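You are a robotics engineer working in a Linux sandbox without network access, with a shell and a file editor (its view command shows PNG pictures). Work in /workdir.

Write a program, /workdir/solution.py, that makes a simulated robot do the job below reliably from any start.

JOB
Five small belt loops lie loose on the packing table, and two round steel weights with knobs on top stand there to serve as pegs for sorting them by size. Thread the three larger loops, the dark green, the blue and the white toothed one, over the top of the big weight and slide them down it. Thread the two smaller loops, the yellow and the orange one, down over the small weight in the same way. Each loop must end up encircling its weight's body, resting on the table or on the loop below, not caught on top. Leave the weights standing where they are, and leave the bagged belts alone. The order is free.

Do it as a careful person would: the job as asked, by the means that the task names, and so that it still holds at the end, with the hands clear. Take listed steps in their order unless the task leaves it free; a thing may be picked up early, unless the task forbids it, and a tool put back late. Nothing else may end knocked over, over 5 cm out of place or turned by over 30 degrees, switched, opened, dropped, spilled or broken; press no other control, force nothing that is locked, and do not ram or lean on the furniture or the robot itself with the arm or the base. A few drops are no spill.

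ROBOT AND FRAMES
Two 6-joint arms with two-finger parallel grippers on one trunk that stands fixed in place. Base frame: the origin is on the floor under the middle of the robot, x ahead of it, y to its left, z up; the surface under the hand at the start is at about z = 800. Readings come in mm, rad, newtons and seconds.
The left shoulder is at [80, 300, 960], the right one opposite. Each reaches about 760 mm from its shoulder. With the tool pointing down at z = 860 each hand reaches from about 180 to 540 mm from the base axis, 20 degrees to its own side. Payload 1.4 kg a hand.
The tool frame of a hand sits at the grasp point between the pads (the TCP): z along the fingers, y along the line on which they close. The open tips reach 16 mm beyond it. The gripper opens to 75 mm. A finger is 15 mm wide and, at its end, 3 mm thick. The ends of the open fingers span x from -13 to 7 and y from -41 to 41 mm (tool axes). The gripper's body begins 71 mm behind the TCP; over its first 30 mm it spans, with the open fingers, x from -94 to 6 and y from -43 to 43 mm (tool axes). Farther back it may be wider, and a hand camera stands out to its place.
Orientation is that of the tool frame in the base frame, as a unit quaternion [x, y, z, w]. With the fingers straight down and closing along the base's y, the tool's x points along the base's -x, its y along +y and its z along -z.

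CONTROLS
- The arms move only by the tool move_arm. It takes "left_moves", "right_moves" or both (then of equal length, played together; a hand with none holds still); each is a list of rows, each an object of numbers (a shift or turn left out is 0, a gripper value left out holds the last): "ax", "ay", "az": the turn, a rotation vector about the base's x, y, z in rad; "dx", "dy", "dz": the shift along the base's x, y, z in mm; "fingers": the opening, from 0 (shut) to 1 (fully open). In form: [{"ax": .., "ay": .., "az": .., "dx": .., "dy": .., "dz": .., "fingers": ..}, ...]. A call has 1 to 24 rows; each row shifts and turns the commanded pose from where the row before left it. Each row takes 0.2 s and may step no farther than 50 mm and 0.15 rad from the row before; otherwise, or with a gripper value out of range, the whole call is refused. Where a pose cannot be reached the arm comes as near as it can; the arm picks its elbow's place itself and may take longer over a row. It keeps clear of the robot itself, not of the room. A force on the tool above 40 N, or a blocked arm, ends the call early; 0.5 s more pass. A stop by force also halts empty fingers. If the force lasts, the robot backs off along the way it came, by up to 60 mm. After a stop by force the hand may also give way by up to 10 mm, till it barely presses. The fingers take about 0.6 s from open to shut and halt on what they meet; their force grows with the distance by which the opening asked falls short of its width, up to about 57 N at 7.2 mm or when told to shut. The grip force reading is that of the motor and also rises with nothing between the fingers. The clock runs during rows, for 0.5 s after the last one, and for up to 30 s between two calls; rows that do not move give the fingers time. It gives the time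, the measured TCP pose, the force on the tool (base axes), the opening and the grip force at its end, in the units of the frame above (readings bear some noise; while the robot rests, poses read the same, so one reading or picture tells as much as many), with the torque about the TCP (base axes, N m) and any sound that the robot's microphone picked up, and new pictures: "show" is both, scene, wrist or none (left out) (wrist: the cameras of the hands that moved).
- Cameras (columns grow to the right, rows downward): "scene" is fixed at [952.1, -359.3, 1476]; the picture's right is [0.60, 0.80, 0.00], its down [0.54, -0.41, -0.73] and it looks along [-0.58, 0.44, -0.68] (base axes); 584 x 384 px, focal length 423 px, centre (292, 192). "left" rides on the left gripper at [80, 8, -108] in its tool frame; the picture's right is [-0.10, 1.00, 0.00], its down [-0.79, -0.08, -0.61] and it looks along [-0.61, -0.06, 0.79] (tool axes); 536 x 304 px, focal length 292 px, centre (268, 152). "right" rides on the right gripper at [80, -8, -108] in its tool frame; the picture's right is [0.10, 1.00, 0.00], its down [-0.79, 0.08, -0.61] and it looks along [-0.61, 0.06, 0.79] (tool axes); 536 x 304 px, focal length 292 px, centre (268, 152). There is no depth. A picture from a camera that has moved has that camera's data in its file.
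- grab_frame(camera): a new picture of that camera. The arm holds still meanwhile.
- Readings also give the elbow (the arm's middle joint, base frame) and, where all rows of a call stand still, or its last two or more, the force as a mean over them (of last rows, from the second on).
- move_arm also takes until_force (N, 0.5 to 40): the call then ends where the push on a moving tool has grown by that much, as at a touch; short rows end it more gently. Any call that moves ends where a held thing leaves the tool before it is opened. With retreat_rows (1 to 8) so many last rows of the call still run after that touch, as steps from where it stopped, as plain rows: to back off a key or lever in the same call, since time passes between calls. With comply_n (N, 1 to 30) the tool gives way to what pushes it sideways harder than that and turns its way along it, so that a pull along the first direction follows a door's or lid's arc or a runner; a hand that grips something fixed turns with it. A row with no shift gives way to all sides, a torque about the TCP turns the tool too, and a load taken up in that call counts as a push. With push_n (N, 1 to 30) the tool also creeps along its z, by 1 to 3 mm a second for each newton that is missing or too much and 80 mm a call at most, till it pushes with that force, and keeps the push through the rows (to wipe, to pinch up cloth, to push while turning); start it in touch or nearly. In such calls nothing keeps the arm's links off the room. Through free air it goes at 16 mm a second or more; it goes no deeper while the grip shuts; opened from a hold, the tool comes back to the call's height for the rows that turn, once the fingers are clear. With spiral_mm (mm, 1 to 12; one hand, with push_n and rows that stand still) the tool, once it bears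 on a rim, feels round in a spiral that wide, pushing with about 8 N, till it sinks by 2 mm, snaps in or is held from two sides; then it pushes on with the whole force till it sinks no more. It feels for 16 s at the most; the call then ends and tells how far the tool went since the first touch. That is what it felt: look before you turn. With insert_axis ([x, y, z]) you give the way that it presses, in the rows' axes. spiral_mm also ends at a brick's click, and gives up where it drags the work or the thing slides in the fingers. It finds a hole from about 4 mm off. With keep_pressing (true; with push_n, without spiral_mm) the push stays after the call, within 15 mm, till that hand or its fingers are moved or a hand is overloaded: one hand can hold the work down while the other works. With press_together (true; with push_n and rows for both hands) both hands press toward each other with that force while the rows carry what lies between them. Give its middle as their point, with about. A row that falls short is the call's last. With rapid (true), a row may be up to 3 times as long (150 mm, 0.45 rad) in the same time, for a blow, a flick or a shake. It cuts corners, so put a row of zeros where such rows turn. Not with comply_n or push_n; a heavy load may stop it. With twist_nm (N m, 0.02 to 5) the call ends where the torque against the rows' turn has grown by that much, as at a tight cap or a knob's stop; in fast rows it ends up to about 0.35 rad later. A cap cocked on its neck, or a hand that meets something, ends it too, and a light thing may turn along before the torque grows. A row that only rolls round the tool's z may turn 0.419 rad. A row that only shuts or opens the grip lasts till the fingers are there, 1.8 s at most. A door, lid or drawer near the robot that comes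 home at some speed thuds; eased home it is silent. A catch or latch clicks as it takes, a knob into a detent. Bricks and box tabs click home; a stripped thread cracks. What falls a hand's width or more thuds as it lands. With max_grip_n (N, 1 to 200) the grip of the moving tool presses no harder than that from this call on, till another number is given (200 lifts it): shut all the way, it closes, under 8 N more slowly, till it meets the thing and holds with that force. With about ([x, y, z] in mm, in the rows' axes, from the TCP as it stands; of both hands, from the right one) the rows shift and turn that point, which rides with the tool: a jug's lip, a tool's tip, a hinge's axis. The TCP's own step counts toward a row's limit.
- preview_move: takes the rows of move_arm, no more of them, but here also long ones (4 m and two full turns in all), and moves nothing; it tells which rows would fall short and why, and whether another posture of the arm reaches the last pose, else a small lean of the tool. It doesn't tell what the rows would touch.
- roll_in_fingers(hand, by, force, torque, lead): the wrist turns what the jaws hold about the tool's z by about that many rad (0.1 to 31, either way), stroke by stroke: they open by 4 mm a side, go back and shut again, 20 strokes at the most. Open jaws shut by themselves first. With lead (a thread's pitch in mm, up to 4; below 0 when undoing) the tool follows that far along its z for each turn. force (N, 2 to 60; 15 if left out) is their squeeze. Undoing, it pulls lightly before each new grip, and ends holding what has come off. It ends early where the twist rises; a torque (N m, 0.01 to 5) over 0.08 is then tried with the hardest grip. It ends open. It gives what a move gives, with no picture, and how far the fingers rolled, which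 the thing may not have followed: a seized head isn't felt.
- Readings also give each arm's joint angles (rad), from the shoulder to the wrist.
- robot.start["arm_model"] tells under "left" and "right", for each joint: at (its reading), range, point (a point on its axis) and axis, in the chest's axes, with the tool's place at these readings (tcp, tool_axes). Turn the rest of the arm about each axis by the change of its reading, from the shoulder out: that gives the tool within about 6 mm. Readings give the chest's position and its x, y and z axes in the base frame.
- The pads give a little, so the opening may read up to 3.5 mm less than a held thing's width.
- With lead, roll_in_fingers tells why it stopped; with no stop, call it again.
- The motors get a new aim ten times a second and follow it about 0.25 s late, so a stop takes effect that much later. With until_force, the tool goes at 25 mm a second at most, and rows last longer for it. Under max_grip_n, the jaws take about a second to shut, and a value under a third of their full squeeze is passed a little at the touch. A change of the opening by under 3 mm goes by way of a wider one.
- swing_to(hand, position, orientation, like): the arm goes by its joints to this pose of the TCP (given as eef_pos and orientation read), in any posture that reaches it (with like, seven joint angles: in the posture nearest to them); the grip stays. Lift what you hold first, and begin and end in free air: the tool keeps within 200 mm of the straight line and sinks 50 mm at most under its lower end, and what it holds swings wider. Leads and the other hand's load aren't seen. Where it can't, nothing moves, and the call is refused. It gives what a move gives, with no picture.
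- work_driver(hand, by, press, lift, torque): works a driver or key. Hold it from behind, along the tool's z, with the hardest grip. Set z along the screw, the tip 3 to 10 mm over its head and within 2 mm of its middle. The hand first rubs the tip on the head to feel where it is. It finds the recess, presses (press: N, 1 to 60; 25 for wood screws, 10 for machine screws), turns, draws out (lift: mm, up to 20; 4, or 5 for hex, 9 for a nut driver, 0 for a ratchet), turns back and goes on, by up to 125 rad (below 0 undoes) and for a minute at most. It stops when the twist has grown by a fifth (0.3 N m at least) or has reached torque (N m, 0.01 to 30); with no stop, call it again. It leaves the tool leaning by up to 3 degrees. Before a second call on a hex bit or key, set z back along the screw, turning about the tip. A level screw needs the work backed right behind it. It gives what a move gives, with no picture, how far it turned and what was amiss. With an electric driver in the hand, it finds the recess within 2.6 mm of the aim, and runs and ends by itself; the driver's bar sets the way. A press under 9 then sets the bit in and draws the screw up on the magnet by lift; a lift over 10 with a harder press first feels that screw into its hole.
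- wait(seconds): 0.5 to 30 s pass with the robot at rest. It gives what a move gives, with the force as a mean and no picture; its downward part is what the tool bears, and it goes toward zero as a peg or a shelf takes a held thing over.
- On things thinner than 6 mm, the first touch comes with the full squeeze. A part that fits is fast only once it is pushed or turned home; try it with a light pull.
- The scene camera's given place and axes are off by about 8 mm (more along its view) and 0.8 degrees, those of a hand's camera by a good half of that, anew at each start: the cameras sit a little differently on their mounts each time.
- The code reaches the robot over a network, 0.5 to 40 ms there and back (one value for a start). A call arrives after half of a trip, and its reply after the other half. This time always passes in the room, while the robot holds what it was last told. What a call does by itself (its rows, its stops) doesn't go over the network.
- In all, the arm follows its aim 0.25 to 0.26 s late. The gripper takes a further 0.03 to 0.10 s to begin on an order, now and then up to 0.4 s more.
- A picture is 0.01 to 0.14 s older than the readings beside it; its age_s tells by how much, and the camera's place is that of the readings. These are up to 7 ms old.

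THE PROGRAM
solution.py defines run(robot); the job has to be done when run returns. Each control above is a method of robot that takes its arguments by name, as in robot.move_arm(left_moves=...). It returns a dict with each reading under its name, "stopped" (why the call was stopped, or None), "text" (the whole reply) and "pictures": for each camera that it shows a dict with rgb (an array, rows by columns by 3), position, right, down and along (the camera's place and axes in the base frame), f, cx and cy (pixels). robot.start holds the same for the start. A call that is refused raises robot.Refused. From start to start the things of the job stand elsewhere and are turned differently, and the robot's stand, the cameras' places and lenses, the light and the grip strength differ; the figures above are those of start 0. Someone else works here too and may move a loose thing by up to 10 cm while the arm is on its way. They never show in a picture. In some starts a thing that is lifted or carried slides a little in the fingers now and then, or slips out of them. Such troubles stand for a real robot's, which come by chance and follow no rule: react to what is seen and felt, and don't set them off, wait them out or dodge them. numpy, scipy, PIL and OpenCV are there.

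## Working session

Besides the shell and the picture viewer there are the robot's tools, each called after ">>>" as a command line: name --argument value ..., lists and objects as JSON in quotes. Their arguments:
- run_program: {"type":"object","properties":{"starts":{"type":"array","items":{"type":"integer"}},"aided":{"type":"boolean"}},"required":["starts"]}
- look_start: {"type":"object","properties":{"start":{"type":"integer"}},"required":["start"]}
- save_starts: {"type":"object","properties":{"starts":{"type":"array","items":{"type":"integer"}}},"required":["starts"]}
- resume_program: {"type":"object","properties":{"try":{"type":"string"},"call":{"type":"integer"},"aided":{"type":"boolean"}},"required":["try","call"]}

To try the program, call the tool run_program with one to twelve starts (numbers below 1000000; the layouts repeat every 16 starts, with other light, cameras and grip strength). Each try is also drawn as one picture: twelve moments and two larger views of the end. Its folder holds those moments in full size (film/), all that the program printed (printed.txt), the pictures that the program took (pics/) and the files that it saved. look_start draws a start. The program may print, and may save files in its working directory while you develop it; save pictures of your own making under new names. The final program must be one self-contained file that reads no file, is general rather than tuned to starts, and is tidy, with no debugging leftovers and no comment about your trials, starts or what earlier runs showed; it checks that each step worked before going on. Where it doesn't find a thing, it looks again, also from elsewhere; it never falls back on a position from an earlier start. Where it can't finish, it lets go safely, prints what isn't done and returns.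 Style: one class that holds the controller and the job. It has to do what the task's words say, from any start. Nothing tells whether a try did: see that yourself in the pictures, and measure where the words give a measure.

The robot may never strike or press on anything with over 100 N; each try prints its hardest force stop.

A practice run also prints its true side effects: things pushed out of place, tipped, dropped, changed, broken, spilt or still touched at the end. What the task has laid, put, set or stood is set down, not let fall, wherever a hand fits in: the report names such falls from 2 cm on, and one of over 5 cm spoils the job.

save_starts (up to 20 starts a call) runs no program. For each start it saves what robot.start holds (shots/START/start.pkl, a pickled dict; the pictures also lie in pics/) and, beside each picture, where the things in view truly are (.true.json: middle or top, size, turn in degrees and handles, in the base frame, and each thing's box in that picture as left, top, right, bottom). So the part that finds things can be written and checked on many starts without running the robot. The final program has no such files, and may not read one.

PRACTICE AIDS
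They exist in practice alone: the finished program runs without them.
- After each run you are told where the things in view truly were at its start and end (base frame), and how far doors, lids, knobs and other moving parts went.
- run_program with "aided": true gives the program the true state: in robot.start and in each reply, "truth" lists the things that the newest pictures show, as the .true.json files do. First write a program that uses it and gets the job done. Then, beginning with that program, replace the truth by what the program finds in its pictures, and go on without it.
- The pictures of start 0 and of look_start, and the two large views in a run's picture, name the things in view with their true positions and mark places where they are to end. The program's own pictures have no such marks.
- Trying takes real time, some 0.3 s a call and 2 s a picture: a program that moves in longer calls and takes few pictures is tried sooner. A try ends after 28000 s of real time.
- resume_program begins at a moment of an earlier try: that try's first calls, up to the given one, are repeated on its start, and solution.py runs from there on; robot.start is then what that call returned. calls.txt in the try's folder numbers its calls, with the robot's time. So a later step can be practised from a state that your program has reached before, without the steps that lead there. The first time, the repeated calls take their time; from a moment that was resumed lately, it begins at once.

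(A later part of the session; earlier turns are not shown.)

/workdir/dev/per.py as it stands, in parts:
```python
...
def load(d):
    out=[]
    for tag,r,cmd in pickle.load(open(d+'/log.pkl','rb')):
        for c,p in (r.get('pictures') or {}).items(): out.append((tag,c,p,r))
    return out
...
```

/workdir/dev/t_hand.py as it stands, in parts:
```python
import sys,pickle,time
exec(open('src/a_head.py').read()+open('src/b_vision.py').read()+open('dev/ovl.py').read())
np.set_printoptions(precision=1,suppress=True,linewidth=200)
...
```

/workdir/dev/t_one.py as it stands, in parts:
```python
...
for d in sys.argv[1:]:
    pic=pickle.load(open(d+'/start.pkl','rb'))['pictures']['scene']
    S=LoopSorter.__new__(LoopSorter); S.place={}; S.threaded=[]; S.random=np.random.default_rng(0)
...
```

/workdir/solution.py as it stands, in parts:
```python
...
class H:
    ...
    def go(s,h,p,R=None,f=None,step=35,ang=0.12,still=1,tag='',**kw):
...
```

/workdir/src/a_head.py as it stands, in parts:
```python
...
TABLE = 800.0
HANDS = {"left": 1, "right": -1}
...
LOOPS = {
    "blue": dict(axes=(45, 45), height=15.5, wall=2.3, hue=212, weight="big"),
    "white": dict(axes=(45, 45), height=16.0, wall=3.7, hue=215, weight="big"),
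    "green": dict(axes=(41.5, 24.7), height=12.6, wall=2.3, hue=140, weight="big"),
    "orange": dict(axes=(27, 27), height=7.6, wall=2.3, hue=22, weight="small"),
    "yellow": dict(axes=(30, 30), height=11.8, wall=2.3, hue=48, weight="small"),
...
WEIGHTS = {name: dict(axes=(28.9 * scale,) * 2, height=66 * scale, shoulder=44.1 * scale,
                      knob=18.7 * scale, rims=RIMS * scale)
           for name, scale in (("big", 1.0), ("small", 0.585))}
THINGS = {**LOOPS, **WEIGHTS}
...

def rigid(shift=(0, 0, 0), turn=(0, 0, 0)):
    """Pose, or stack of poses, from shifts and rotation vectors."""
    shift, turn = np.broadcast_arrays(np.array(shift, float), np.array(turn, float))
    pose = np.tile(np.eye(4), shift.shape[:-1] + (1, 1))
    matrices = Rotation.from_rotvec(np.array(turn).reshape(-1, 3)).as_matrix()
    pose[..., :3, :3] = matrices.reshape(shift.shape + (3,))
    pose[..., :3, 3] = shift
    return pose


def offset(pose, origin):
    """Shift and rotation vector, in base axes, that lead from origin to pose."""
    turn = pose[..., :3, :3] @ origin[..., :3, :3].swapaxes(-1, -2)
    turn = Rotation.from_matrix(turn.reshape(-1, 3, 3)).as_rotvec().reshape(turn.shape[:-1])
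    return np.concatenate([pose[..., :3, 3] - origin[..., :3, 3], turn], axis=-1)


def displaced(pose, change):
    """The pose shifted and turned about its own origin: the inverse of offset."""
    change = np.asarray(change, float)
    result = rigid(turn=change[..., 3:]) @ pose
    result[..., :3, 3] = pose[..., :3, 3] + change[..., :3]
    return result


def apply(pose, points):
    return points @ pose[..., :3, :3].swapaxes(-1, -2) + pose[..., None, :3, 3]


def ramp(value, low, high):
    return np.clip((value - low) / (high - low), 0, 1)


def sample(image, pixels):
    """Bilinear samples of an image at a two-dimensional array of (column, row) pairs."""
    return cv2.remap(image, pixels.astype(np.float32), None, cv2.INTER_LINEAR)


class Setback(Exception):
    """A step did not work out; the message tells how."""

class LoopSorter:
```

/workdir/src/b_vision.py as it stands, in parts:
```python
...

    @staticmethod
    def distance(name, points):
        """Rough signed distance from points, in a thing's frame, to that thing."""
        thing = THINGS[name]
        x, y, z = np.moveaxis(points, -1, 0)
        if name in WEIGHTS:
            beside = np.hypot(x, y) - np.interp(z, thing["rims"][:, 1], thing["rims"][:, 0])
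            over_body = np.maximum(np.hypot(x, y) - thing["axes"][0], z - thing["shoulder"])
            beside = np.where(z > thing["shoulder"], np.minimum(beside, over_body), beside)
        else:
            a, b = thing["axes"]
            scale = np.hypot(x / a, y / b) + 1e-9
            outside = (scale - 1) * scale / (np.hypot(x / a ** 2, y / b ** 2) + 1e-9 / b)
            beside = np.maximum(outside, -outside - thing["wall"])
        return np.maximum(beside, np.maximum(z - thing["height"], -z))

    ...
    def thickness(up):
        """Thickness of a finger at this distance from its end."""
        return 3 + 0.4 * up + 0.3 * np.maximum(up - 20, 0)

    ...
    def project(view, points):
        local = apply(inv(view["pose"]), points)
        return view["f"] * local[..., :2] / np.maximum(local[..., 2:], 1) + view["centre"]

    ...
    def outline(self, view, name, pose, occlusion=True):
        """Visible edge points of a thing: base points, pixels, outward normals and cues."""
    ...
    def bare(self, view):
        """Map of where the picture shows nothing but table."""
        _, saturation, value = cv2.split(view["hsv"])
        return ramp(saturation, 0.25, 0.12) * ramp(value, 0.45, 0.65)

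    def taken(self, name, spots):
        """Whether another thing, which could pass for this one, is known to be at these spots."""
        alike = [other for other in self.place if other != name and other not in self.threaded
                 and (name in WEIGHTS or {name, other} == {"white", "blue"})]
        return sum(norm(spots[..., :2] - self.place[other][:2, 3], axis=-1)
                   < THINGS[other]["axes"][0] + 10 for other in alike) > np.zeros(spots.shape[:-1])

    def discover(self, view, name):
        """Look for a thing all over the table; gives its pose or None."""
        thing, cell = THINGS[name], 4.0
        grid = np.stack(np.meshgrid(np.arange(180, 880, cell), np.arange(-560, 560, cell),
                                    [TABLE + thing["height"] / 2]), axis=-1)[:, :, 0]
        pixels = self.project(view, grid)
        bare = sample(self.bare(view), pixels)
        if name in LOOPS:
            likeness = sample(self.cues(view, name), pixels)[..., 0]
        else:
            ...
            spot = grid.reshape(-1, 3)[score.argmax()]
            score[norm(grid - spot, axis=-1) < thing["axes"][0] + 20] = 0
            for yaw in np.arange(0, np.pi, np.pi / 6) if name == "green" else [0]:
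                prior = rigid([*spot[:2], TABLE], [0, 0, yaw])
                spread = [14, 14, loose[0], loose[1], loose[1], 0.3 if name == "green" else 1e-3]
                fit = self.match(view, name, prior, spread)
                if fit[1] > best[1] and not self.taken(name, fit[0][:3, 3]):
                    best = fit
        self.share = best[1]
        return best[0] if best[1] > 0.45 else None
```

```bash
cd /workdir; python3 - <<'E'
s=open('src/a_head.py').read()
old=s[s.index("DOWN = "):s.index("def rigid")]
s=s.replace(old,'''UP = np.array([0.0, 0.0, 1.0])
DOWN = np.diag([-1.0, 1.0, -1.0, 1.0])
TIP = np.array([7.0, 0.0, 16.0])    # the corner of the fingertips that is lowest when the tool leans
PAD = np.array([1.0, 0.0, 12.0])    # the point of the pads that takes a loop's wall
DEPTH = 7.0                         # how far the fingertips reach down the wall
GAPE = 26.0                         # opening with which the fingers straddle a wall
EASE = 5.0                          # by how much they open to let go
OPEN = 75.0
TRAVEL = TABLE + 86                 # height at which the tool and its load pass over everything
LEANS = np.radians([0, 6, 12, 18, 24, 30, 35, 40, 44, 47])
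NEVER = 1000.0                      # cost of what cannot be done

JOINTS = [0, 1, 3, 4, 5, 6]
# How far a joint's command runs ahead of it against friction, turning up and down; a first guess.
LEAD = np.array([[3.5, 11, 13, 6, 5.5, 6.5], [-3.5, -20, -7, -11, -5.5, -6.5]]) / 1000


''')
s=s.replace('''def ramp(''','''def flat(spot, yaw=0.0, height=0.0):
    """Level pose, or stack of poses, over a spot of the table."""
    shift = np.array(spot, float)[..., [0, 1, 1]] * (1, 1, 0) + np.multiply.outer(TABLE + height, UP)
    return rigid(shift, np.multiply.outer(yaw, UP))


def leaning(lean):
    """Tool poses whose fingers point down and, by these angles, along x."""
    return rigid(turn=np.multiply.outer(lean, (0, -1, 0))) @ DOWN


def heading(pose):
    """The angle of a pose about the vertical; for a tool, the way that it leans."""
    return np.arctan2(-pose[..., 0, 1], pose[..., 1, 1])


def lattice(*coordinates):
    return np.stack(np.meshgrid(*coordinates, indexing="ij"), axis=-1).reshape(-1, len(coordinates))


def ramp(''')
s=s.replace('''class LoopSorter:
''','''class LoopSorter:
    """The controller of both arms and the job."""

    def __init__(self, robot):
        self.robot, self.start, self.reading = robot, robot.start, robot.start
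        self.random = np.random.default_rng(0)
        self.command = {hand: self.measured(hand) for hand in HANDS}
        self.lead = {hand: LEAD.copy() for hand in HANDS}
        self.fix = {hand: np.zeros(6) for hand in HANDS}    # from the tool as read to the tool as seen
        self.doubt = dict.fromkeys(HANDS, 16.0)             # how far off that still may be
        self.parked = set()
        self.place = {}                                     # pose of each thing that has been found
        self.threaded = []
        self.held = None                                    # name of the loop in the fingers
        self.holder = None
        self.grasp = None                                   # its pose in the tool's frame
        self.moves = dict.fromkeys(LOOPS, 0)                # how often each loop was set aside
        self.setbacks = dict.fromkeys(LOOPS, 0)

''')
open('src/a_head.py','w').write(s)
E
cat > src/c_arm.py <<'E'

    # ---------------------------------------------------------------- arms

    def measured(self, hand):
        turn = Rotation.from_quat(self.reading[hand + "_orientation"]).as_rotvec()
        return rigid(self.reading[hand + "_eef_pos"], turn)

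    def tool(self, hand):
        return displaced(self.measured(hand), self.fix[hand])

    def opening(self, hand):
        return self.reading[hand + "_opening"]

    def forward(self, hand, angles):
        """Tool poses and Jacobians for rows of joint angles."""
        model = self.start["arm_model"][hand]
        pose, lines = rigid(np.tile(self.start["chest position"], (len(angles), 1))), []
        for joint, angle in zip(JOINTS, angles.T):
            point, axis = np.array(model["point"][joint]), np.array(model["axis"][joint])
            pose = pose @ rigid(point, np.outer(angle - model["at"][joint], axis / norm(axis)))
            lines.append((pose[:, :3, 3], pose[:, :3, :3] @ axis))
            pose = pose @ rigid(-point)
        pose = pose @ rigid(model["tcp"], Rotation.from_matrix(model["tool_axes"]).inv().as_rotvec())
        return pose, np.dstack([np.c_[np.cross(axis, pose[:, :3, 3] - point), axis] for point, axis in lines])

    def solve(self, hand, poses, margin=0.06):
        """Joint angles for a stack of poses as read, and by how much these are missed."""
        model, scale = self.start["arm_model"][hand], np.array([1, 1, 1, 80, 80, 80])
        low, high = (np.array(model["range"])[JOINTS] + (margin, -margin)).T
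        low[2] += 0.35 + 2 * margin
        angles = np.tile(np.array(model["at"])[JOINTS], (len(poses), 1))
        for _ in range(40):
            reached, jacobian = self.forward(hand, angles)
            error, jacobian = offset(poses, reached) * scale, jacobian * scale[:, None]
            pull = np.einsum("nij,ni->nj", jacobian, error)
            free = ~((angles <= low) & (pull < 0) | (angles >= high) & (pull > 0))
            jacobian *= free[:, None]
            damped = jacobian.swapaxes(1, 2) @ jacobian + (30 + 8 * norm(error, axis=1))[:, None, None] * np.eye(6)
            step = np.linalg.solve(damped, (pull * free)[..., None])[..., 0]
            angles = np.clip(angles + step / np.maximum(1, 2.5 * norm(step, axis=1))[:, None], low, high)
            if np.abs(step).max() < 1e-5:
                break
        return angles, norm(error, axis=1)

    def bearing(self, hand, spot):
        """Direction from the arm's first joint to a spot."""
        base = np.add(self.start["arm_model"][hand]["point"][0], self.start["chest position"])
        return np.arctan2(spot[..., 1] - base[1], spot[..., 0] - base[0])

    def play(self, hand, rows, **options):
        """Send rows to one arm, and notice when they were cut short or the load is gone."""
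        for first in range(0, len(rows), 24):
            self.reading = self.robot.move_arm(**{hand + "_moves": rows[first:first + 24]}, **options)
            if self.reading["stopped"]:
                self.command[hand] = self.measured(hand)
            if hand == self.holder:
                self.place[self.held] = self.tool(hand) @ self.grasp
                if self.opening(hand) < 0.4:
                    name, self.held, self.holder = self.held, None, None
                    del self.place[name]
                    raise Setback(f"the {name} loop is no longer in the fingers")
            if self.reading["stopped"]:
                raise Setback(self.reading["stopped"])

    def grip(self, hand, opening):
        self.play(hand, [{"fingers": min(1.0, opening / OPEN)}, {"dx": 0.0}])

    def move(self, hand, goal, step=30.0, opening=None, touching=False):
        """Take the tool straight to a pose, leading each joint by its friction.

        Gives the shift that is still missing. Moves that touch nothing teach the leads.
        """
        start = self.measured(hand)
        change = offset(displaced(goal, -self.fix[hand]), start)
        count = int(max(norm(change[:3]), 350 * norm(change[3:])) / step) + 1
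        path = self.solve(hand, displaced(start, np.outer(np.linspace(0, 1, count + 1), change)), 0.05)[0]
        path[0], commanded = self.solve(hand, np.array([start, self.command[hand]]), -0.1)[0]
        leads, ways = [np.clip(commanded - path[0], *self.lead[hand][::-1])], np.zeros(6)
        for turn in np.diff(path, axis=0):
            ways = np.where(np.abs(turn) > 5e-4 / count, np.sign(turn), ways)
            leads.append(np.select([ways > 0, ways < 0], self.lead[hand], leads[-1]))
        rows = []
        for aim in self.forward(hand, (path + leads)[1:])[0]:
            row = offset(aim, self.command[hand])
            parts = int(max(norm(row[:3]) / 48, norm(row[3:]) / 0.14)) + 1
            rows += [dict(zip(("dx", "dy", "dz", "ax", "ay", "az"), map(float, row / parts)))] * parts
            self.command[hand] = aim
        if opening is not None:
            rows[0] = dict(rows[0], fingers=min(1.0, opening / OPEN))
        self.parked.discard(hand)
        self.doubt[hand] = np.hypot(self.doubt[hand], 0.02 * norm(change[:3]) + 5 * norm(change[3:]))
        self.play(hand, rows + [{"dx": 0.0}])
        if not touching:
            short = path[-1] - self.solve(hand, self.measured(hand)[None], -0.1)[0][0]
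            taught = self.lead[hand] + 0.7 * short * np.array([ways > 0, ways < 0])
            self.lead[hand] = np.clip(taught, LEAD - 0.02, LEAD + 0.02)
        return goal[:3, 3] - self.tool(hand)[:3, 3]

    def settle(self, hand, goal, tolerance, step=8.0):
        """Move to a pose and correct until the tool is that near."""
        for _ in range(5):
            if norm(goal[:3, 3] - self.tool(hand)[:3, 3]) < tolerance:
                return
            self.move(hand, goal, step)

    def raised(self, hand, pose):
        """The tool's pose, lifted where need be so that it and its load are at travel height."""
        points = self.hull(OPEN)
        if hand == self.holder:
            points = np.r_[points, apply(self.grasp, self.rim(self.held))]
        return rigid(UP * max(0.0, TRAVEL - apply(pose, points)[:, 2].min())) @ pose

    def rise(self, hand):
        pose = self.tool(hand)
        if self.raised(hand, pose)[2, 3] > pose[2, 3] + 6:
            self.move(hand, self.raised(hand, pose), step=12.0)

    def travel(self, hand, goal, opening=None):
        """Go over everything to a pose, or to the travel height above it."""
        for other in HANDS:
            if other != hand:
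                self.park(other)
        self.rise(hand)
        if norm(self.move(hand, self.raised(hand, goal), opening=opening)) > 40:
            raise Setback(f"the {hand} hand did not get where it was sent")

    def park(self, hand):
        """Take a hand out of the other's way and out of the scene camera's view of the table."""
        if hand not in self.parked:
            side = HANDS[hand]
            self.rise(hand)
            self.move(hand, flat((300, 380 * side), 0.3 * side, 150) @ DOWN)
            self.parked.add(hand)
E
cat > src/d_job.py <<'E'

    # ---------------------------------------------------------------- finding things

    def snapshot(self, hand):
        self.play(hand, [{"dx": 0.0}], show="wrist")
        return self.view(self.reading["pictures"][hand], hand)

    def scene(self):
        return self.view(self.robot.grab_frame(camera="scene")["pictures"]["scene"])

    def follow(self, view, name, slack):
        """Find a resting thing near its known place, and correct the hand's pose by it.

        The hand takes as much of the difference as its doubt allows, the thing the rest.
        """
        hand, known = view["hand"], self.place[name]
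        doubt = self.doubt[hand] * np.array([1, 1, 0.6, 0.004, 0.004, 0])
        loose = (slack, slack, 0, 0, 0, 0.012 * slack + 0.03 if name == "green" else 1e-3)
        seen, share = self.match(view, name, known, doubt + loose)
        if share < 0.42 or self.taken(name, seen[:3, 3]):
            return False
        self.place[name] = displaced(seen, np.clip(offset(known, seen), -2.5 * doubt, 2.5 * doubt))
        if name in WEIGHTS:
            self.place[name] = flat(self.place[name][:3, 3])
        correction = self.place[name] @ inv(seen)
        view["pose"], view["tool"] = correction @ view["pose"], correction @ view["tool"]
        self.fix[hand], self.doubt[hand] = offset(view["tool"], self.measured(hand)), 2.0
        if self.held:
            self.place[self.held] = view["tool"] @ self.grasp
        return True

    def follow_held(self, view):
        """Measure how the held loop sits in the fingers."""
        name = self.held
        for shift, turn in ((2.5, 0.06), (6, 0.25)):
            spread = [shift] * 3 + [turn, turn, 1.5 * turn if name == "green" else 1e-3]
            seen, share = self.match(view, name, self.place[name], spread)
            if share > 0.45:
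                self.place[name], self.grasp = seen, inv(view["tool"]) @ seen
                return
        raise Setback(f"the {name} loop is not seen in the fingers")

    def follow_others(self, view, name):
        """Bring the places of the loose things around one thing up to date."""
        for other, place in self.place.items():
            near = norm(place[:2, 3] - self.place[name][:2, 3]) < 170
            if near and other not in (name, self.held, *self.threaded):
                whole = len(self.outline(view, other, place, occlusion=False)[0])
                if len(self.outline(view, other, place)[0]) > 0.5 * whole:
                    spread = (15, 15, 2, 0.01, 0.01, 0.1 if other == "green" else 1e-3)
                    seen, share = self.match(view, other, place, spread)
                    if share > 0.55 and not self.taken(other, seen[:3, 3]):
                        self.place[other] = rigid((seen - place)[:3, 3] * (1, 1, 0)) @ place

    def vantage(self, hand, spot, lift=0.0):
        """The most upright pose from which the hand's camera has a clear view of a spot."""
        back = (30 + (95 + 1.4 * lift) * np.sin(LEANS) + 0.5 * lift)[:, None] * (-1, 0, 0)
        aside = (0, -45 * np.sign(self.grasp[1, 3]), 0) if hand == self.holder else (0, 0, 0)
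        over = flat(spot, self.bearing(hand, spot), TRAVEL - TABLE + lift)
        poses = over @ rigid(back + aside) @ leaning(LEANS) @ rigid(-TIP)
        cost = self.solve(hand, displaced(poses, -self.fix[hand]), 0.1)[1] + 10 * LEANS
        if hand == self.holder:
            cost -= 60 * (poses @ self.grasp)[:, 2, 2] + 10 * LEANS
        return poses[cost.argmin()]

    def inspect(self, hand, name):
        """Take the hand's camera to a thing, and after it if it has been moved."""
        for _ in range(3):
            self.travel(hand, self.vantage(hand, self.place[name][:3, 3]), None if self.held else OPEN)
            view = self.snapshot(hand)
            if self.held:
                self.follow_held(view)
            if self.follow(view, name, slack=8):
                self.follow_others(view, name)
                return view
            self.forget(name)
            if not (self.discover(view, name) or self.discover(self.scene(), name)):
                break
        self.forget(name)
        raise Setback(f"the {name} {'loop' if name in LOOPS else 'weight'} is not where it was")

    def forget(self, name):
        self.place.pop(name, None)

    def survey(self, names):
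        """Find those of the things whose place is unknown: in the scene, else with the hands."""
        spots = [(hand, np.array([x, y * side])) for y in (100, 300) for x in (450, 640)
                 for hand, side in HANDS.items()]
        for hand, spot in [(None, None)] + spots:
            if all(name in self.place for name in names):
                return
            if hand:
                self.travel(hand, self.vantage(hand, spot, lift=90), OPEN)
            else:
                for each in HANDS:
                    self.park(each)
            view = self.snapshot(hand) if hand else self.scene()
            for name in THINGS:
                if name not in self.place:
                    self.discover(view, name)
        if not all(name in self.place for name in names):
            raise Setback("not found: " + ", ".join(name for name in names if name not in self.place))

    # ---------------------------------------------------------------- planning

    def clearance(self, points, names):
        """Least distance from each set of points to these things."""
        return np.min([self.distance(name, apply(inv(self.place[name]), points)).min(axis=-1)
                       for name in names] + [np.full(points.shape[:-2], 100.0)], axis=0)

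    def effort(self, hand, poses, ignored, rise):
        """Cost of working at tool poses, and that much above them: reach, lean and room."""
        twist = np.abs((heading(poses) - self.bearing(hand, poses[..., :3, 3]) + np.pi) % (2 * np.pi) - np.pi)
        cost, fair = np.full(twist.shape, NEVER), twist < 1.45
        poses = poses[fair]
        angles, miss = self.solve(hand, displaced(rigid(UP * rise) @ poses, -self.fix[hand]), 0.1)
        points = apply(poses, self.hull(GAPE))
        room = self.clearance(points, [name for name in self.place if name not in ignored])
        cost[fair] = (np.degrees(np.arccos(np.minimum(-poses[:, 2, 2], 1))) + 15 * twist[fair] ** 2
                      + 20 * ramp(angles[:, 2], 0.9, 0.5) + 25 * miss + 0.7 * np.maximum(12 - room, 0) ** 2
                      + NEVER * ((miss > 4) | (room < -1) | (points[..., 2].min(axis=1) < TABLE - 4)))
        return cost

    @staticmethod
    def pinches(name):
        """Tool poses that pinch a loop's wall, in its frame, by lean, side and way round it."""
        loop, normal = LOOPS[name], np.radians(np.arange(0, 360, 10))
        a, b = np.subtract(loop["axes"], loop["wall"] / 2)
        wall = np.c_[a * a * np.cos(normal), b * b * np.sin(normal), 0 * normal]
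        wall /= np.hypot(a * np.cos(normal), b * np.sin(normal))[:, None]
        tools = leaning(LEANS)
        tools[:, 0, 3] = -tools[:, 0, :3] @ PAD
        tools[:, 2, 3] = loop["height"] - DEPTH - tools[:, 2, :3] @ TIP
        sides = rigid(wall, np.multiply.outer([normal - np.pi / 2, normal + np.pi / 2], UP))
        return sides @ tools[:, None, None]

    def drop_effort(self, hand, name, spot, pinches):
        """Loop poses at a spot, or on its weight if that is None, and their cost with each pinch."""
        ignored, rise, height, yaws = [name], 20, 0, np.radians(np.arange(0, 360, 10))
        if spot is None:
            weight = LOOPS[name]["weight"]
            ignored += [weight, *self.threaded]
            spot, height, rise = self.place[weight][:3, 3], 12, WEIGHTS[weight]["height"] - 4
        poses = flat(spot, yaws, height)
        return poses, self.effort(hand, poses @ pinches[..., None, :, :], ignored, rise)

    def choose(self, name, spot=None):
        """The hand and pinch that best take a loop to a spot, or else onto its weight.

        Also gives by how much that is dearer than two separate best grips would be.
        """
        pinches, options, picks, drops = self.pinches(name), [], [], []
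        # The oval loop has room for a finger beside the knob only near its ends.
        beside_knob = np.abs(np.degrees(np.arcsin(np.abs(pinches[..., 1, 1]))) - 30)
        unfit = 0.3 * beside_knob + NEVER * (beside_knob > 16) if name == "green" and spot is None else 0
        for hand in HANDS:
            pick = self.effort(hand, self.place[name] @ pinches, [name], 20)
            drop = self.drop_effort(hand, name, spot, pinches[:, :, 0])[1].min(axis=-1)
            total = pick + drop[..., None] + unfit
            options.append((total.min(), hand, pinches.reshape(-1, 4, 4)[total.argmin()]))
            picks.append(pick.min())
            drops.append(drop.min())
        cost, hand, pinch = min(options, key=lambda option: option[0])
        if min(picks) >= NEVER or min(drops) >= NEVER:
            raise Setback(f"the {name} loop or its goal is out of reach")
        return hand, pinch, NEVER if cost >= NEVER else cost - min(picks) - min(drops)

    def free_spot(self, name):
        """A bare spot of the table, away from everything, on the loop's way to its weight."""
        spots = lattice(np.arange(400, 580, 15.0), np.arange(-280, 281, 15.0), [TABLE + 3])
        discs = spots[:, None] + np.concatenate([self.rim("blue") * size for size in (0.1, 0.6, 1.25)])
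        view = self.scene()
        cost = 400 * ramp(sample(self.bare(view), self.project(view, discs)).mean(axis=1), 0.97, 0.7)
        for other, place in self.place.items():
            if other != name:
                gap = norm(spots[:, :2] - place[:2, 3], axis=1) - LOOPS[name]["axes"][0]
                gap -= THINGS[other]["axes"][0] + 30 * (other in WEIGHTS)
                cost += 0.5 * np.maximum(30 - gap, 0) ** 2
        middle = np.mean([self.place[each][1, 3] for each in (name, LOOPS[name]["weight"])
                          if each in self.place])
        return spots[(cost + 0.3 * norm(spots[:, :2] - (450, middle), axis=1)).argmin()]

    def rest_height(self, name):
        """Height at which a loop comes to rest on its weight."""
        weight = LOOPS[name]["weight"]
        if not self.passes(name):
            return WEIGHTS[weight]["shoulder"]
        return sum(LOOPS[other]["height"] for other in self.threaded
                   if other != name and LOOPS[other]["weight"] == weight and self.passes(other))

    @staticmethod
    def passes(name):
        """Whether the loop's hole is wide enough for its weight's body."""
        loop = LOOPS[name]
        return loop["axes"][1] - loop["wall"] > WEIGHTS[loop["weight"]]["axes"][0]

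    def descent(self, hand):
        """Poses of the held loop, in its weight's frame, from over the knob down to the release.

        Lower down, the loop shifts toward the fingers to leave the inner one room.
        """
        name, weight = self.held, LOOPS[self.held]["weight"]
        poses, cost = self.drop_effort(hand, name, None, inv(self.grasp))
        if cost.min() >= NEVER:
            raise Setback(f"the {weight} weight is out of reach with this grip")
        turn = rigid(turn=heading(poses[cost.argmin()]) * UP)
        fingers = apply(turn @ inv(self.grasp), self.hull(self.opening(hand) + EASE, whole=False))
        hole = apply(turn, self.rim(name, LOOPS[name]["wall"]))
        shifts = lattice(np.arange(-14, 14.1), np.arange(-14, 14.1), [0])
        widest = WEIGHTS[weight]["axes"][0] if self.passes(name) else WEIGHTS[weight]["knob"]
        wall_room = norm((hole + shifts[:, None])[..., :2], axis=2).min(axis=1) - widest
        shifts, wall_room = shifts[wall_room > 2], wall_room[wall_room > 2]

        def best(height):
            finger_room = self.distance(weight, fingers + (shifts + height * UP)[:, None]).min(axis=1)
            room = np.minimum(wall_room, finger_room)
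            index = (room - 0.02 * norm(shifts, axis=1)).argmax()
            return rigid(shifts[index] + height * UP) @ turn, room[index]

        top, shoulder, low = WEIGHTS[weight]["height"], WEIGHTS[weight]["shoulder"], self.rest_height(name)
        if not self.passes(name):
            return [rigid(UP * height) @ best(low)[0] for height in (top + 6 - low, 8, 0)]
        heights = np.arange(low + 2, min(low + 16, shoulder - 8) + 0.1)
        release = next((height for height in heights if best(height)[1] >= 3), heights[-1])
        return [best(height)[0] for height in (top + 8, shoulder + 4, release)]

    def encircles(self, name):
        """Whether a loop lies round its weight, as low as it can go."""
        weight = WEIGHTS[LOOPS[name]["weight"]]
        pose = inv(self.place[LOOPS[name]["weight"]]) @ self.place[name]
        axis = apply(inv(pose), pose[None, 2, 3] * UP[None])[0]
        highest = apply(pose, self.rim(name))[:, 2].max()
        limit = weight["shoulder"] + (-3 if self.passes(name) else 9)
        return norm(axis[:2] / LOOPS[name]["axes"]) < 0.5 and highest < limit

    def obstacles(self, name):
        """The other loops that lie where this one has to go down."""
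        if not self.passes(name):
            return []
        weight = self.place[LOOPS[name]["weight"]]
        return [other for other in LOOPS if other != name and other in self.place
                and not (other in self.threaded and self.passes(other))
                and norm((apply(self.place[other], self.rim(other)) - weight[:3, 3])[:, :2], axis=1).min()
                < LOOPS[name]["axes"][0] + 14]

    # ---------------------------------------------------------------- the job

    def pick(self, hand, name, pinch):
        """Pinch a loop's wall and lift it."""
        hover = rigid(UP * (DEPTH + 14))
        self.travel(hand, hover @ self.place[name] @ pinch, GAPE)
        for _ in range(3):
            before = self.place[name] @ pinch
            self.move(hand, hover @ before, step=12.0)
            if not self.follow(self.snapshot(hand), name, slack=3):
                raise Setback(f"the {name} loop is not under the hand")
            goal = self.place[name] @ pinch
            if norm((goal - self.tool(hand))[:2, 3]) < 12:
                break
        self.settle(hand, hover @ goal, 2.0)
        height = apply(goal, TIP[None])[0, 2] - TABLE
        if self.place[name][2, 3] < TABLE + 4:
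            missing = self.move(hand, rigid(-UP * (height + 10)) @ goal, step=6.0, touching=True)
            if missing[2] < -21:
                raise Setback(f"the fingers came down on something at the {name} loop")
            goal[2, 3] = self.tool(hand)[2, 3] + height
        self.move(hand, goal, step=6.0, touching=height < 2)
        self.grip(hand, 0.0)
        if not 0.4 <= self.opening(hand) < 12:
            self.grip(hand, GAPE)
            raise Setback(f"the fingers did not close on the wall of the {name} loop")
        self.held, self.holder, self.grasp = name, hand, inv(pinch)
        if name in self.threaded:
            self.threaded.remove(name)
        self.rise(hand)

    def let_go(self, hand):
        name, self.held, self.holder = self.held, None, None
        self.grip(hand, self.opening(hand) + EASE)
        self.rise(hand)
        return name

    def set_aside(self, spot):
        """Set the held loop down on the table, turned so that its ends are easy to pinch."""
        hand, name = self.holder, self.held
        poses, cost = self.drop_effort(hand, name, spot, inv(self.grasp))
        if name == "green":
            cost += 80 * np.cos(heading(poses) - self.bearing(hand, spot)) ** 2
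        goal = poses[cost.argmin()]
        self.travel(hand, goal @ inv(self.grasp))
        self.move(hand, rigid(UP * 15) @ goal @ inv(self.grasp), step=12.0)
        self.move(hand, rigid(UP * -7) @ goal @ inv(self.grasp), step=6.0, touching=True)
        self.place[name] = flat(self.place[name][:3, 3], heading(self.place[name]))
        self.moves[name] += 1
        self.let_go(hand)

    def lower(self, hand, stages):
        """Lower the held loop stage by stage, looking at each; tells whether it got down."""
        name, weight = self.held, LOOPS[self.held]["weight"]
        tolerance = 1.5 if self.passes(name) else 0.9

        def goal(stage, sink=0.0):
            return rigid(-sink * UP) @ self.place[weight] @ stage @ inv(self.grasp)

        for index, stage in enumerate(stages):
            last = index == len(stages) - 1
            resting = last and not self.passes(name)
            missing = self.move(hand, goal(stage, 4 * resting), 5.0 if index else 10.0, touching=last)
            if missing[2] < -(9 if resting else 5):
                return False
            for _ in range(4):
                view = self.snapshot(hand)
                self.follow_held(view)
                if not self.follow(view, weight, slack=0.5 if index else 2):
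                    raise Setback(f"the {weight} weight is not under the loop")
                if last:
                    return self.encircles(name)
                error = norm((goal(stage) - self.tool(hand))[:2, 3])
                self.settle(hand, goal(stage), tolerance)
                if error < 2.5 * tolerance:
                    break

    def thread(self):
        """Lower the held loop over its weight, let go and look at the result."""
        hand, name, weight = self.holder, self.held, LOOPS[self.held]["weight"]
        self.inspect(hand, weight)
        if self.obstacles(name):
            raise Setback(f"another loop lies against the {weight} weight")
        stages = self.descent(hand)
        self.travel(hand, self.place[weight] @ stages[0] @ inv(self.grasp))
        if not self.lower(hand, stages):
            raise Setback(f"the {name} loop caught on the {weight} weight")
        self.place[name] = flat(self.place[name][:3, 3], heading(self.place[name]), self.rest_height(name))
        self.threaded.append(name)
        self.let_go(hand)
        self.verify(hand, weight)

    def verify(self, hand, weight):
        """Look whether the loops that were put on a weight lie round it."""
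        view = self.inspect(hand, weight)
        for name in [name for name in self.threaded[::-1] if LOOPS[name]["weight"] == weight]:
            spread = (4, 4, 4, 0.08, 0.08, 0.1 if name == "green" else 1e-3)
            self.place[name], share = self.match(view, name, self.place[name], spread)
            if share < 0.35 or not self.encircles(name):
                self.threaded.remove(name)
                if share < 0.35:
                    self.forget(name)
                raise Setback(f"the {name} loop does not lie round the {weight} weight")

    def advance(self, name):
        """Do the next thing that brings a loop nearer to its weight."""
        self.survey([name, LOOPS[name]["weight"]])
        obstacles = self.obstacles(name)
        if obstacles:
            name = obstacles[0]
        aside = bool(obstacles) and not (self.passes(name) and LOOPS[name]["weight"] in self.place
                                         and not self.obstacles(name))
        self.inspect(min(HANDS, key=lambda hand: self.nearness(hand, name)), name)
        if not aside:
            hand, pinch, excess = self.choose(name)
            aside = excess >= (30 if name == "green" and not self.moves[name] else NEVER)
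        if aside:
            spot = self.free_spot(name)
            hand, pinch, excess = self.choose(name, spot)
            if excess >= NEVER or self.moves[name] > 3:
                raise Setback(f"there is no way to move the {name} loop")
        if hand in self.parked:
            self.inspect(hand, name)
        self.pick(hand, name, pinch)
        if aside:
            self.set_aside(spot)
        else:
            self.thread()

    def nearness(self, hand, name):
        return -HANDS[hand] * self.place[name][1, 3]

    def run(self):
        for name in LOOPS:
            while name not in self.threaded and self.setbacks[name] < 3:
                try:
                    if self.held and self.setbacks[name] % 2 == 0:
                        self.set_aside(self.free_spot(self.held))
                    elif self.held:
                        self.thread()
                    else:
                        self.advance(name)
                except Setback as setback:
                    print(f"Setback: {setback}")
                    self.setbacks[name] += 1
        for hand in HANDS:
            self.park(hand)
        print("threaded", self.threaded)
E
cat > src/z_tail.py <<'E'


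def run(robot):
    LoopSorter(robot).run()
E
python3 - <<'E'
s=open('/workdir/src/b_vision.py').read()
s=s.replace('''    @staticmethod
    def contour(''','''    def hull(self, opening, whole=True):
        """Points on the fingers and, if whole, on the gripper's body and camera; tool frame."""
        up, along, side, depth = lattice(np.arange(0, 70, 4.0), np.linspace(0, 1, 5), (-1, 1), (0, 1)).T
        fingers = np.c_[TIP[0] - along * (15 + 0.8 * up),
                        side * (opening / 2 + depth * self.thickness(up)), TIP[2] - up]
        body = lattice(np.linspace(-94, 6, 4), np.linspace(-45, 45, 4), (-71, -105, -140))
        camera = lattice((35, 65, 98), (-28, 0, 28), (-100, -125))
        return np.r_[fingers, body, camera] if whole else fingers

    @staticmethod
    def rim(name, inset=0.0):
        """Points round a loop's underside, in its frame."""
        angle = np.radians(np.arange(0, 360, 10))
        return np.c_[np.c_[np.cos(angle), np.sin(angle)] * np.subtract(LOOPS[name]["axes"], inset), 0 * angle]

    @staticmethod
    def contour(''')
s=s.replace('''"""Look for a thing all over the table; gives its pose or None."""''','''"""Look for a thing all over the table and note its place; tells whether it was found."""''')
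s=s.replace('''        self.share = best[1]
        return best[0] if best[1] > 0.45 else None
''','''        if best[1] > 0.45:
            self.place[name] = flat(best[0][:3, 3], heading(best[0]))
        return best[1] > 0.45
''')
open('/workdir/src/b_vision.py','w').write(s)
E
cat > dev/debug.py <<'E'


import pickle, time, os, traceback
np.set_printoptions(precision=1, suppress=True, linewidth=200)
NAMES={'90 mm flat belt':'blue','90 mm timing belt':'white','green belt':'green','60 mm flat belt':'yellow','54 mm flat belt':'orange'}
def tkey(t):
    if t['name']=='check weight': return 'big' if t['size'][0]>50 else 'small'
    return NAMES.get(t['name'])
class Dev(LoopSorter):
    def __init__(s, robot):
        s.f=open('trace.txt','w'); s.truth={}; s.nv=0; s.views=[]; s.calls=0; s.t0=time.time()
        super().__init__(robot)
    def say(s,*a): print('%3d %5.1f'%(s.calls,s.reading['time']),*a,file=s.f,flush=True)
    def play(s,hand,rows,**o):
        s.calls+=(len(rows)+23)//24
        try: super().play(hand,rows,**o)
        finally:
            if o.get('show'): s.note(s.reading)
    def note(s,r):
        for t in r.get('truth') or []:
            k=tkey(t)
            if k:
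                old=s.truth.get(k)
                if old and k!=s.held and norm(np.subtract(old['centre'],t['centre']))>1.9: s.say('   TRUTH',k,old['centre'],'->',t['centre'],'tilt',t['tilt'])
                s.truth[k]=t
    def scene(s):
        s.calls+=1; r=s.robot.grab_frame(camera='scene'); s.note(r); return s.view(r['pictures']['scene'])
    def view(s,pic,hand=None):
        v=super().view(pic,hand); s.nv+=1; v['n']=s.nv; v['rgb']=pic['rgb']; v['fits']={}
        s.views.append(dict(n=s.nv,pic={k:pic[k] for k in ('rgb','position','right','down','along','f','cx','cy')},hand=hand,measured=hand and s.measured(hand),fix=hand and s.fix[hand].copy(),
            opening=hand and s.opening(hand),place=dict(s.place),truth=dict(s.truth),held=s.held,threaded=list(s.threaded),matches=[]))
        return v
    def match(s,view,name,prior,spread):
        pose,share=super().match(view,name,prior,spread)
        s.views[view['n']-1]['matches'].append(dict(name=name,prior=prior,spread=np.array(spread,float),pose=pose,share=share,cam=view['pose'].copy(),tool=view.get('tool'),place=dict(s.place)))
        if not getattr(s,'quiet',0):
            o=offset(pose,prior); s.say('   match v%d'%view['n'],name,'%.2f'%share,o[:3],np.degrees(o[3:]),'n',len(s.outline(view,name,pose)[0]),'sp %.1f'%spread[0])
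        return pose,share
    def discover(s,view,name,*a,**k):
        s.quiet=1; r=super().discover(view,name,*a,**k); s.quiet=0
        s.say('discover v%d'%view['n'],view['hand'],name,r and s.place[name][:3,3],s.truth.get(name,{}).get('centre')); return r
    def follow(s,view,name,slack):
        r=super().follow(view,name,slack); h=view['hand']
        if r and s.held and name in s.truth and s.held in s.truth and name in WEIGHTS:
            mid=lambda k:apply(s.place[k],np.array([[0,0,THINGS[k]['height']/2]]))[0]
            s.say('   rel seen',mid(s.held)-mid(name),'true',np.subtract(s.truth[s.held]['centre'],s.truth[name]['centre']),'tilt %.1f'%np.degrees(np.arccos(min(1,s.place[s.held][2,2]))),s.truth[s.held]['tilt'],'fix',s.fix[h][:3],np.degrees(s.fix[h][3:]))
        elif r: s.say('   fix',s.fix[h][:3],np.degrees(s.fix[h][3:]))
        return r
    def move(s,hand,goal,step=30.0,opening=None,touching=False):
        m=super().move(hand,goal,step,opening,touching)
        s.say('move',hand[0],goal[:3,3],'lean %.0f'%np.degrees(np.arccos(min(1,-goal[2,2]))),'hd %.0f'%np.degrees(heading(goal)),'miss',m,'rot %.1f'%np.degrees(norm(offset(goal,s.tool(hand))[3:])),'F',s.reading[hand+'_wrist_force'],'op',s.opening(hand),'T' if touching else '')
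        return m
    def grip(s,hand,opening):
        super().grip(hand,opening); s.say('grip %.1f'%opening,'->',s.opening(hand))
    def choose(s,name,spot=None):
        r=super().choose(name,spot); p=r[1]
        s.say('CHOOSE',name,spot,r[0],'lean %.0f'%np.degrees(np.arccos(min(1,-p[2,2]))),'nu %.0f'%np.degrees(np.arccos(abs(p[0,1]))),'excess %.0f'%r[2]); return r
    def descent(s,hand):
        r=super().descent(hand); s.say('DESCENT',s.held,*[p[:3,3] for p in r]); return r
    def finish(s):
        s.say('end real %.0f'%(time.time()-s.t0), 'leads', {h:(1000*l).round().tolist() for h,l in s.lead.items()})
        pickle.dump(s.views,open('views.pkl','wb'))
def run(robot):
    d=Dev(robot)
    _i=Setback.__init__
    def init(e,*a): Exception.__init__(e,*a); d.say('SETBACK',*a)
    Setback.__init__=init
    try: (globals().get('experiment') or Dev.run)(d)
    finally: d.finish()
E
cat > dev/build.sh <<'E'
#!/bin/bash
cd /workdir
if [ "$1" = final ]; then cat src/a_head.py src/b_vision.py src/c_arm.py src/d_job.py src/z_tail.py > solution.py
else cat src/a_head.py src/b_vision.py src/c_arm.py src/d_job.py dev/debug.py $1 > solution.py; fi
python3 -m py_compile solution.py && wc -l solution.py
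E
chmod +x dev/build.sh; dev/build.sh
cat > dev/t_plan.py <<'E'
import sys,pickle,json,glob,time
sys.path.insert(0,'.'); from solution import *
class R: pass
for s in range(16):
    r=R(); r.start=pickle.load(open('shots/%d/start.pkl'%s,'rb')); S=LoopSorter(r)
    for t in json.load(open(glob.glob('shots/%d/pics/*scene*.true.json'%s)[0]))['things']:
        if tkey(t): S.place[tkey(t)]=flat(t['centre'],np.radians(t['yaw']))
    out=[]; t0=time.time()
    for k in LOOPS:
        if k not in S.place: continue
        ob=S.obstacles(k)
        try:
            h,p,e=S.choose(k); S.held=k; S.holder=h; S.grasp=inv(p); S.reading=dict(r.start); S.reading[h+'_opening']=2.3
            d=S.descent(h)[-1][:3,3] if e<NEVER else None
            out.append('%s %s L%.0f e%.0f %s%s'%(k[:2],h[0],np.degrees(np.arccos(min(1,-p[2,2]))),e,d is not None and '%.0f/%.0f'%(norm(d[:2]),d[2]),ob or ''))
        except Setback as e: out.append(k+' '+str(e))
        S.threaded.append(k); S.place[k]=flat(S.place[LOOPS[k]['weight']][:3,3])
    print(s,' | '.join(out),'%.0fs'%(time.time()-t0))
E
python3 dev/t_plan.py
```

```text
994 solution.py
0 bl r L30 e44 10/2 | wh l L18 e17 7/18 | gr l L24 enan False | or l L24 e24 4/15 | ye l L24 e24 5/10 3s
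1 bl r L35 e35 10/2 | wh r L35 e31 6/18 | gr l L24 enan False | or l L18 e18 4/15 | ye l L18 e18 5/10 2s
2 bl r L30 e30 10/2 | wh r L30 e30 6/18 | gr l L24 enan False | or l L0 e0 4/16 | ye l L0 e1 6/10 2s
3 bl r L18 e20 10/7 | wh r L18 e21 7/18 | gr l L24 enan False | or l L0 e0 4/16 | ye l L0 e0 6/10 2s
4 bl l L24 e24 11/4 | wh l L18 e18 7/18 | gr l L24 enan False | or l L18 e18 4/15 | ye l L18 e18 5/10 2s
5 bl r L35 e36 10/2 | wh l L30 e26 6/18 | gr l L24 enan False | or l L12 e12 4/16 | ye l L12 e11 5/10 2s
6 bl r L30 e35 11/2 | wh r L35 e35 6/18 | gr l L24 enan False | or l L35 e35 4/15 | ye l L35 e27 5/10 2s
7 bl r L24 e24 11/3 | wh r L24 e24 6/18 | gr l L24 enan False | or l L0 e0 4/16 | ye l L0 e0 6/10 2s
8 bl r L0 e2 10/9 | wh r L0 e2 6/18 | gr l L24 enan False | or l L0 e0 4/16 | ye l L0 e0 6/10 2s
9 bl r L35 e38 10/2 | wh r L35 e21 6/18 | gr l L24 enan False | or l L24 e24 4/15 | ye l L24 e0 5/10 2s
10 bl r L24 e28 9/6['white'] | wh r L24 e21 6/18 | gr l L24 enan False | or l L24 e24 4/15 | ye l L24 e12 5/10 3s
11 bl l L24 e41 11/4 | wh l L0 e1 6/18 | gr l L24 enan False | or l L0 e0 4/16 | ye l L0 e0 6/10 2s
12 bl r L30 e37 10/2 | wh l L18 e23 7/18 | gr l L24 enan False | or l L0 e12 4/16 | ye l L0 e10 6/10 3s
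13 bl r L30 e35 10/2 | wh l L30 e30 6/18 | gr l L24 enan False | or l L18 e18 4/15 | ye l L18 e15 5/10 4s
14 bl l L40 e40 9/2 | wh l L40 e29 6/18 | gr l L24 enan False | or l L18 e23 4/15 | ye l L18 e17 5/10 4s
15 bl l L30 e30 10/2 | wh l L30 e24 6/18 | gr l L24 enan False | or l L0 e0 4/16 | ye l L0 e0 6/10 3s/workdir/solution.py:686: RuntimeWarning: invalid value encountered in arcsin
  beside_knob = np.abs(np.degrees(np.arcsin(np.abs(pinches[..., 1, 1]))) - 30)
```

```bash
cd /workdir; python3 - <<'E'
s=open('src/d_job.py').read()
s=s.replace("np.arcsin(np.abs(pinches[..., 1, 1]))) - 30)","np.arcsin(np.abs(pinches[..., 1, 1]).round(6))) - 30)")
s=s.replace("""        Also gives by how much that is dearer than two separate best grips would be.
""","""        Also gives the cost, less what the goal would cost with the best grip for it.
""")
s=s.replace("return hand, pinch, NEVER if cost >= NEVER else cost - min(picks) - min(drops)","return hand, pinch, NEVER if cost >= NEVER else cost - 2 * max(min(drops), 25)")
s=s.replace('aside = excess >= (30 if','aside = excess >= (35 if')
open('src/d_job.py','w').write(s)
E
dev/build.sh; python3 dev/t_plan.py
```

```text
994 solution.py
0 bl r L30 e18 10/2 | wh l L18 e-8 7/18 | gr r L30 e20 0/44 | or l L24 e-5 4/15 | ye l L24 e-5 5/10 3s
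1 bl r L35 e-1 10/2 | wh r L35 e-1 6/18 | gr r L35 e1000 False | or l L18 e-11 4/15 | ye l L18 e-11 5/10 3s
2 bl r L30 e-0 10/2 | wh r L30 e-0 6/18 | gr r L30 e8 0/44 | or l L0 e-44 4/16 | ye l L0 e-44 6/10 3s
3 bl r L18 e-6 10/7 | wh r L18 e-5 7/18 | gr r L24 e1 0/44 | or l L0 e-50 4/16 | ye l L0 e-49 6/10 3s
4 bl l L24 e-2 11/4 | wh l L18 e-6 7/18 | gr r L44 e43 0/44 | or l L18 e-14 4/15 | ye l L18 e-14 5/10 3s
5 bl r L35 e1 10/2 | wh l L30 e-5 6/18 | gr r L35 e3 2/44 | or l L12 e-20 4/16 | ye l L12 e-20 5/10 3s
6 bl r L30 e-0 11/2 | wh r L35 e-0 6/18 | gr r L30 e0 0/44 | or l L35 e0 4/15 | ye l L35 e0 5/10 3s
7 bl r L24 e-3 11/3 | wh r L24 e-3 6/18 | gr r L30 e21 0/44 | or l L0 e-49 4/16 | ye l L0 e-49 6/10 3s
8 bl r L0 e-39 10/9 | wh r L0 e-38 6/18 | gr r L6 e-33 0/44 | or l L0 e-50 4/16 | ye l L0 e-50 6/10 3s
9 bl r L35 e-2 10/2 | wh r L35 e-1 6/18 | gr r L44 e8 0/44 | or l L24 e-2 4/15 | ye l L24 e-2 5/10 3s
10 bl r L24 e-2 9/6['white'] | wh r L24 e-1 6/18 | gr r L40 e33 0/44 | or l L24 e-2 4/15 | ye l L24 e-2 5/10 3s
11 bl l L24 e-2 11/4 | wh l L0 e-41 6/18 | gr r L30 e27 2/44 | or l L0 e-50 4/16 | ye l L0 e-50 6/10 3s
12 bl r L30 e11 10/2 | wh l L18 e-3 7/18 | gr r L30 e12 0/44 | or l L0 e-26 4/16 | ye l L0 e-27 6/10 3s
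13 bl r L30 e5 10/2 | wh l L30 e-0 6/18 | gr r L30 e14 0/44 | or l L18 e-8 4/15 | ye l L18 e-8 5/10 3s
14 bl l L40 e-0 9/2 | wh l L40 e-0 6/18 | gr r L40 e1 2/44 | or l L18 e-3 4/15 | ye l L18 e-3 5/10 3s
15 bl l L30 e-2 10/2 | wh l L30 e-3 6/18 | gr r L44 e24 2/44 | or l L0 e-50 4/16 | ye l L0 e-50 6/10 3s
```

>>> run_program --starts '[0]' --aided true

```text
start 0: the program ran to its end; ended at 367 s after 210 calls; force stops 0; side effects: none; picture: runs/019_start0/film.png
truly, at the start (base frame, mm): 60 mm flat belt middle [412.0, 70.0, 806.0], turned -34.0 degrees; check weight middle [592.0, 124.0, 819.0], turned -86.0 degrees; 54 mm flat belt middle [496.0, 207.0, 804.0], turned 77.0 degrees; 90 mm timing belt middle [438.0, -44.0, 808.0], turned 93.0 degrees; check weight middle [528.0, 51.0, 833.0], turned 10.0 degrees; 90 mm flat belt middle [429.0, -193.0, 808.0], turned -157.0 degrees; green belt middle [611.0, -147.0, 806.0], turned 49.0 degrees; packing list middle [790.0, 280.0, 800.0], its own corners [[736.0, 163.0, 800.0], [918.0, 268.0, 801.0], [844.0, 397.0, 800.0], [662.0, 292.0, 800.0]], 100% lying open
truly, at the end (base frame, mm): 60 mm flat belt middle [412.0, 70.0, 806.0], turned -34.0 degrees; check weight middle [592.0, 124.0, 819.0], turned -86.0 degrees; 54 mm flat belt middle [450.0, 266.0, 804.0], turned 122.0 degrees; 90 mm timing belt middle [474.0, -10.0, 808.0], turned 89.0 degrees; check weight middle [529.0, 53.0, 833.0], turned 10.0 degrees; 90 mm flat belt middle [474.0, -158.0, 808.0], turned -152.0 degrees; green belt middle [394.0, 164.0, 806.0], turned 138.0 degrees
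Setback: the left hand did not get where it was sent
Setback: the big weight is not under the loop
Setback: the big weight is not under the loop
Setback: the big weight is not under the loop
Setback: the big weight is not under the loop
Setback: the big weight is not where it was
Setback: the big weight is not under the loop
Setback: the big weight is not under the loop
Setback: the big weight is out of reach with this grip
Setback: the small weight is out of reach with this grip
Setback: the small weight is out of reach with this grip
Setback: the orange loop or its goal is out of reach
Setback: the yellow loop or its goal is out of reach
Setback: the yellow loop or its goal is out of reach
Setback: the yellow loop or its goal is out of reach
threaded []
```

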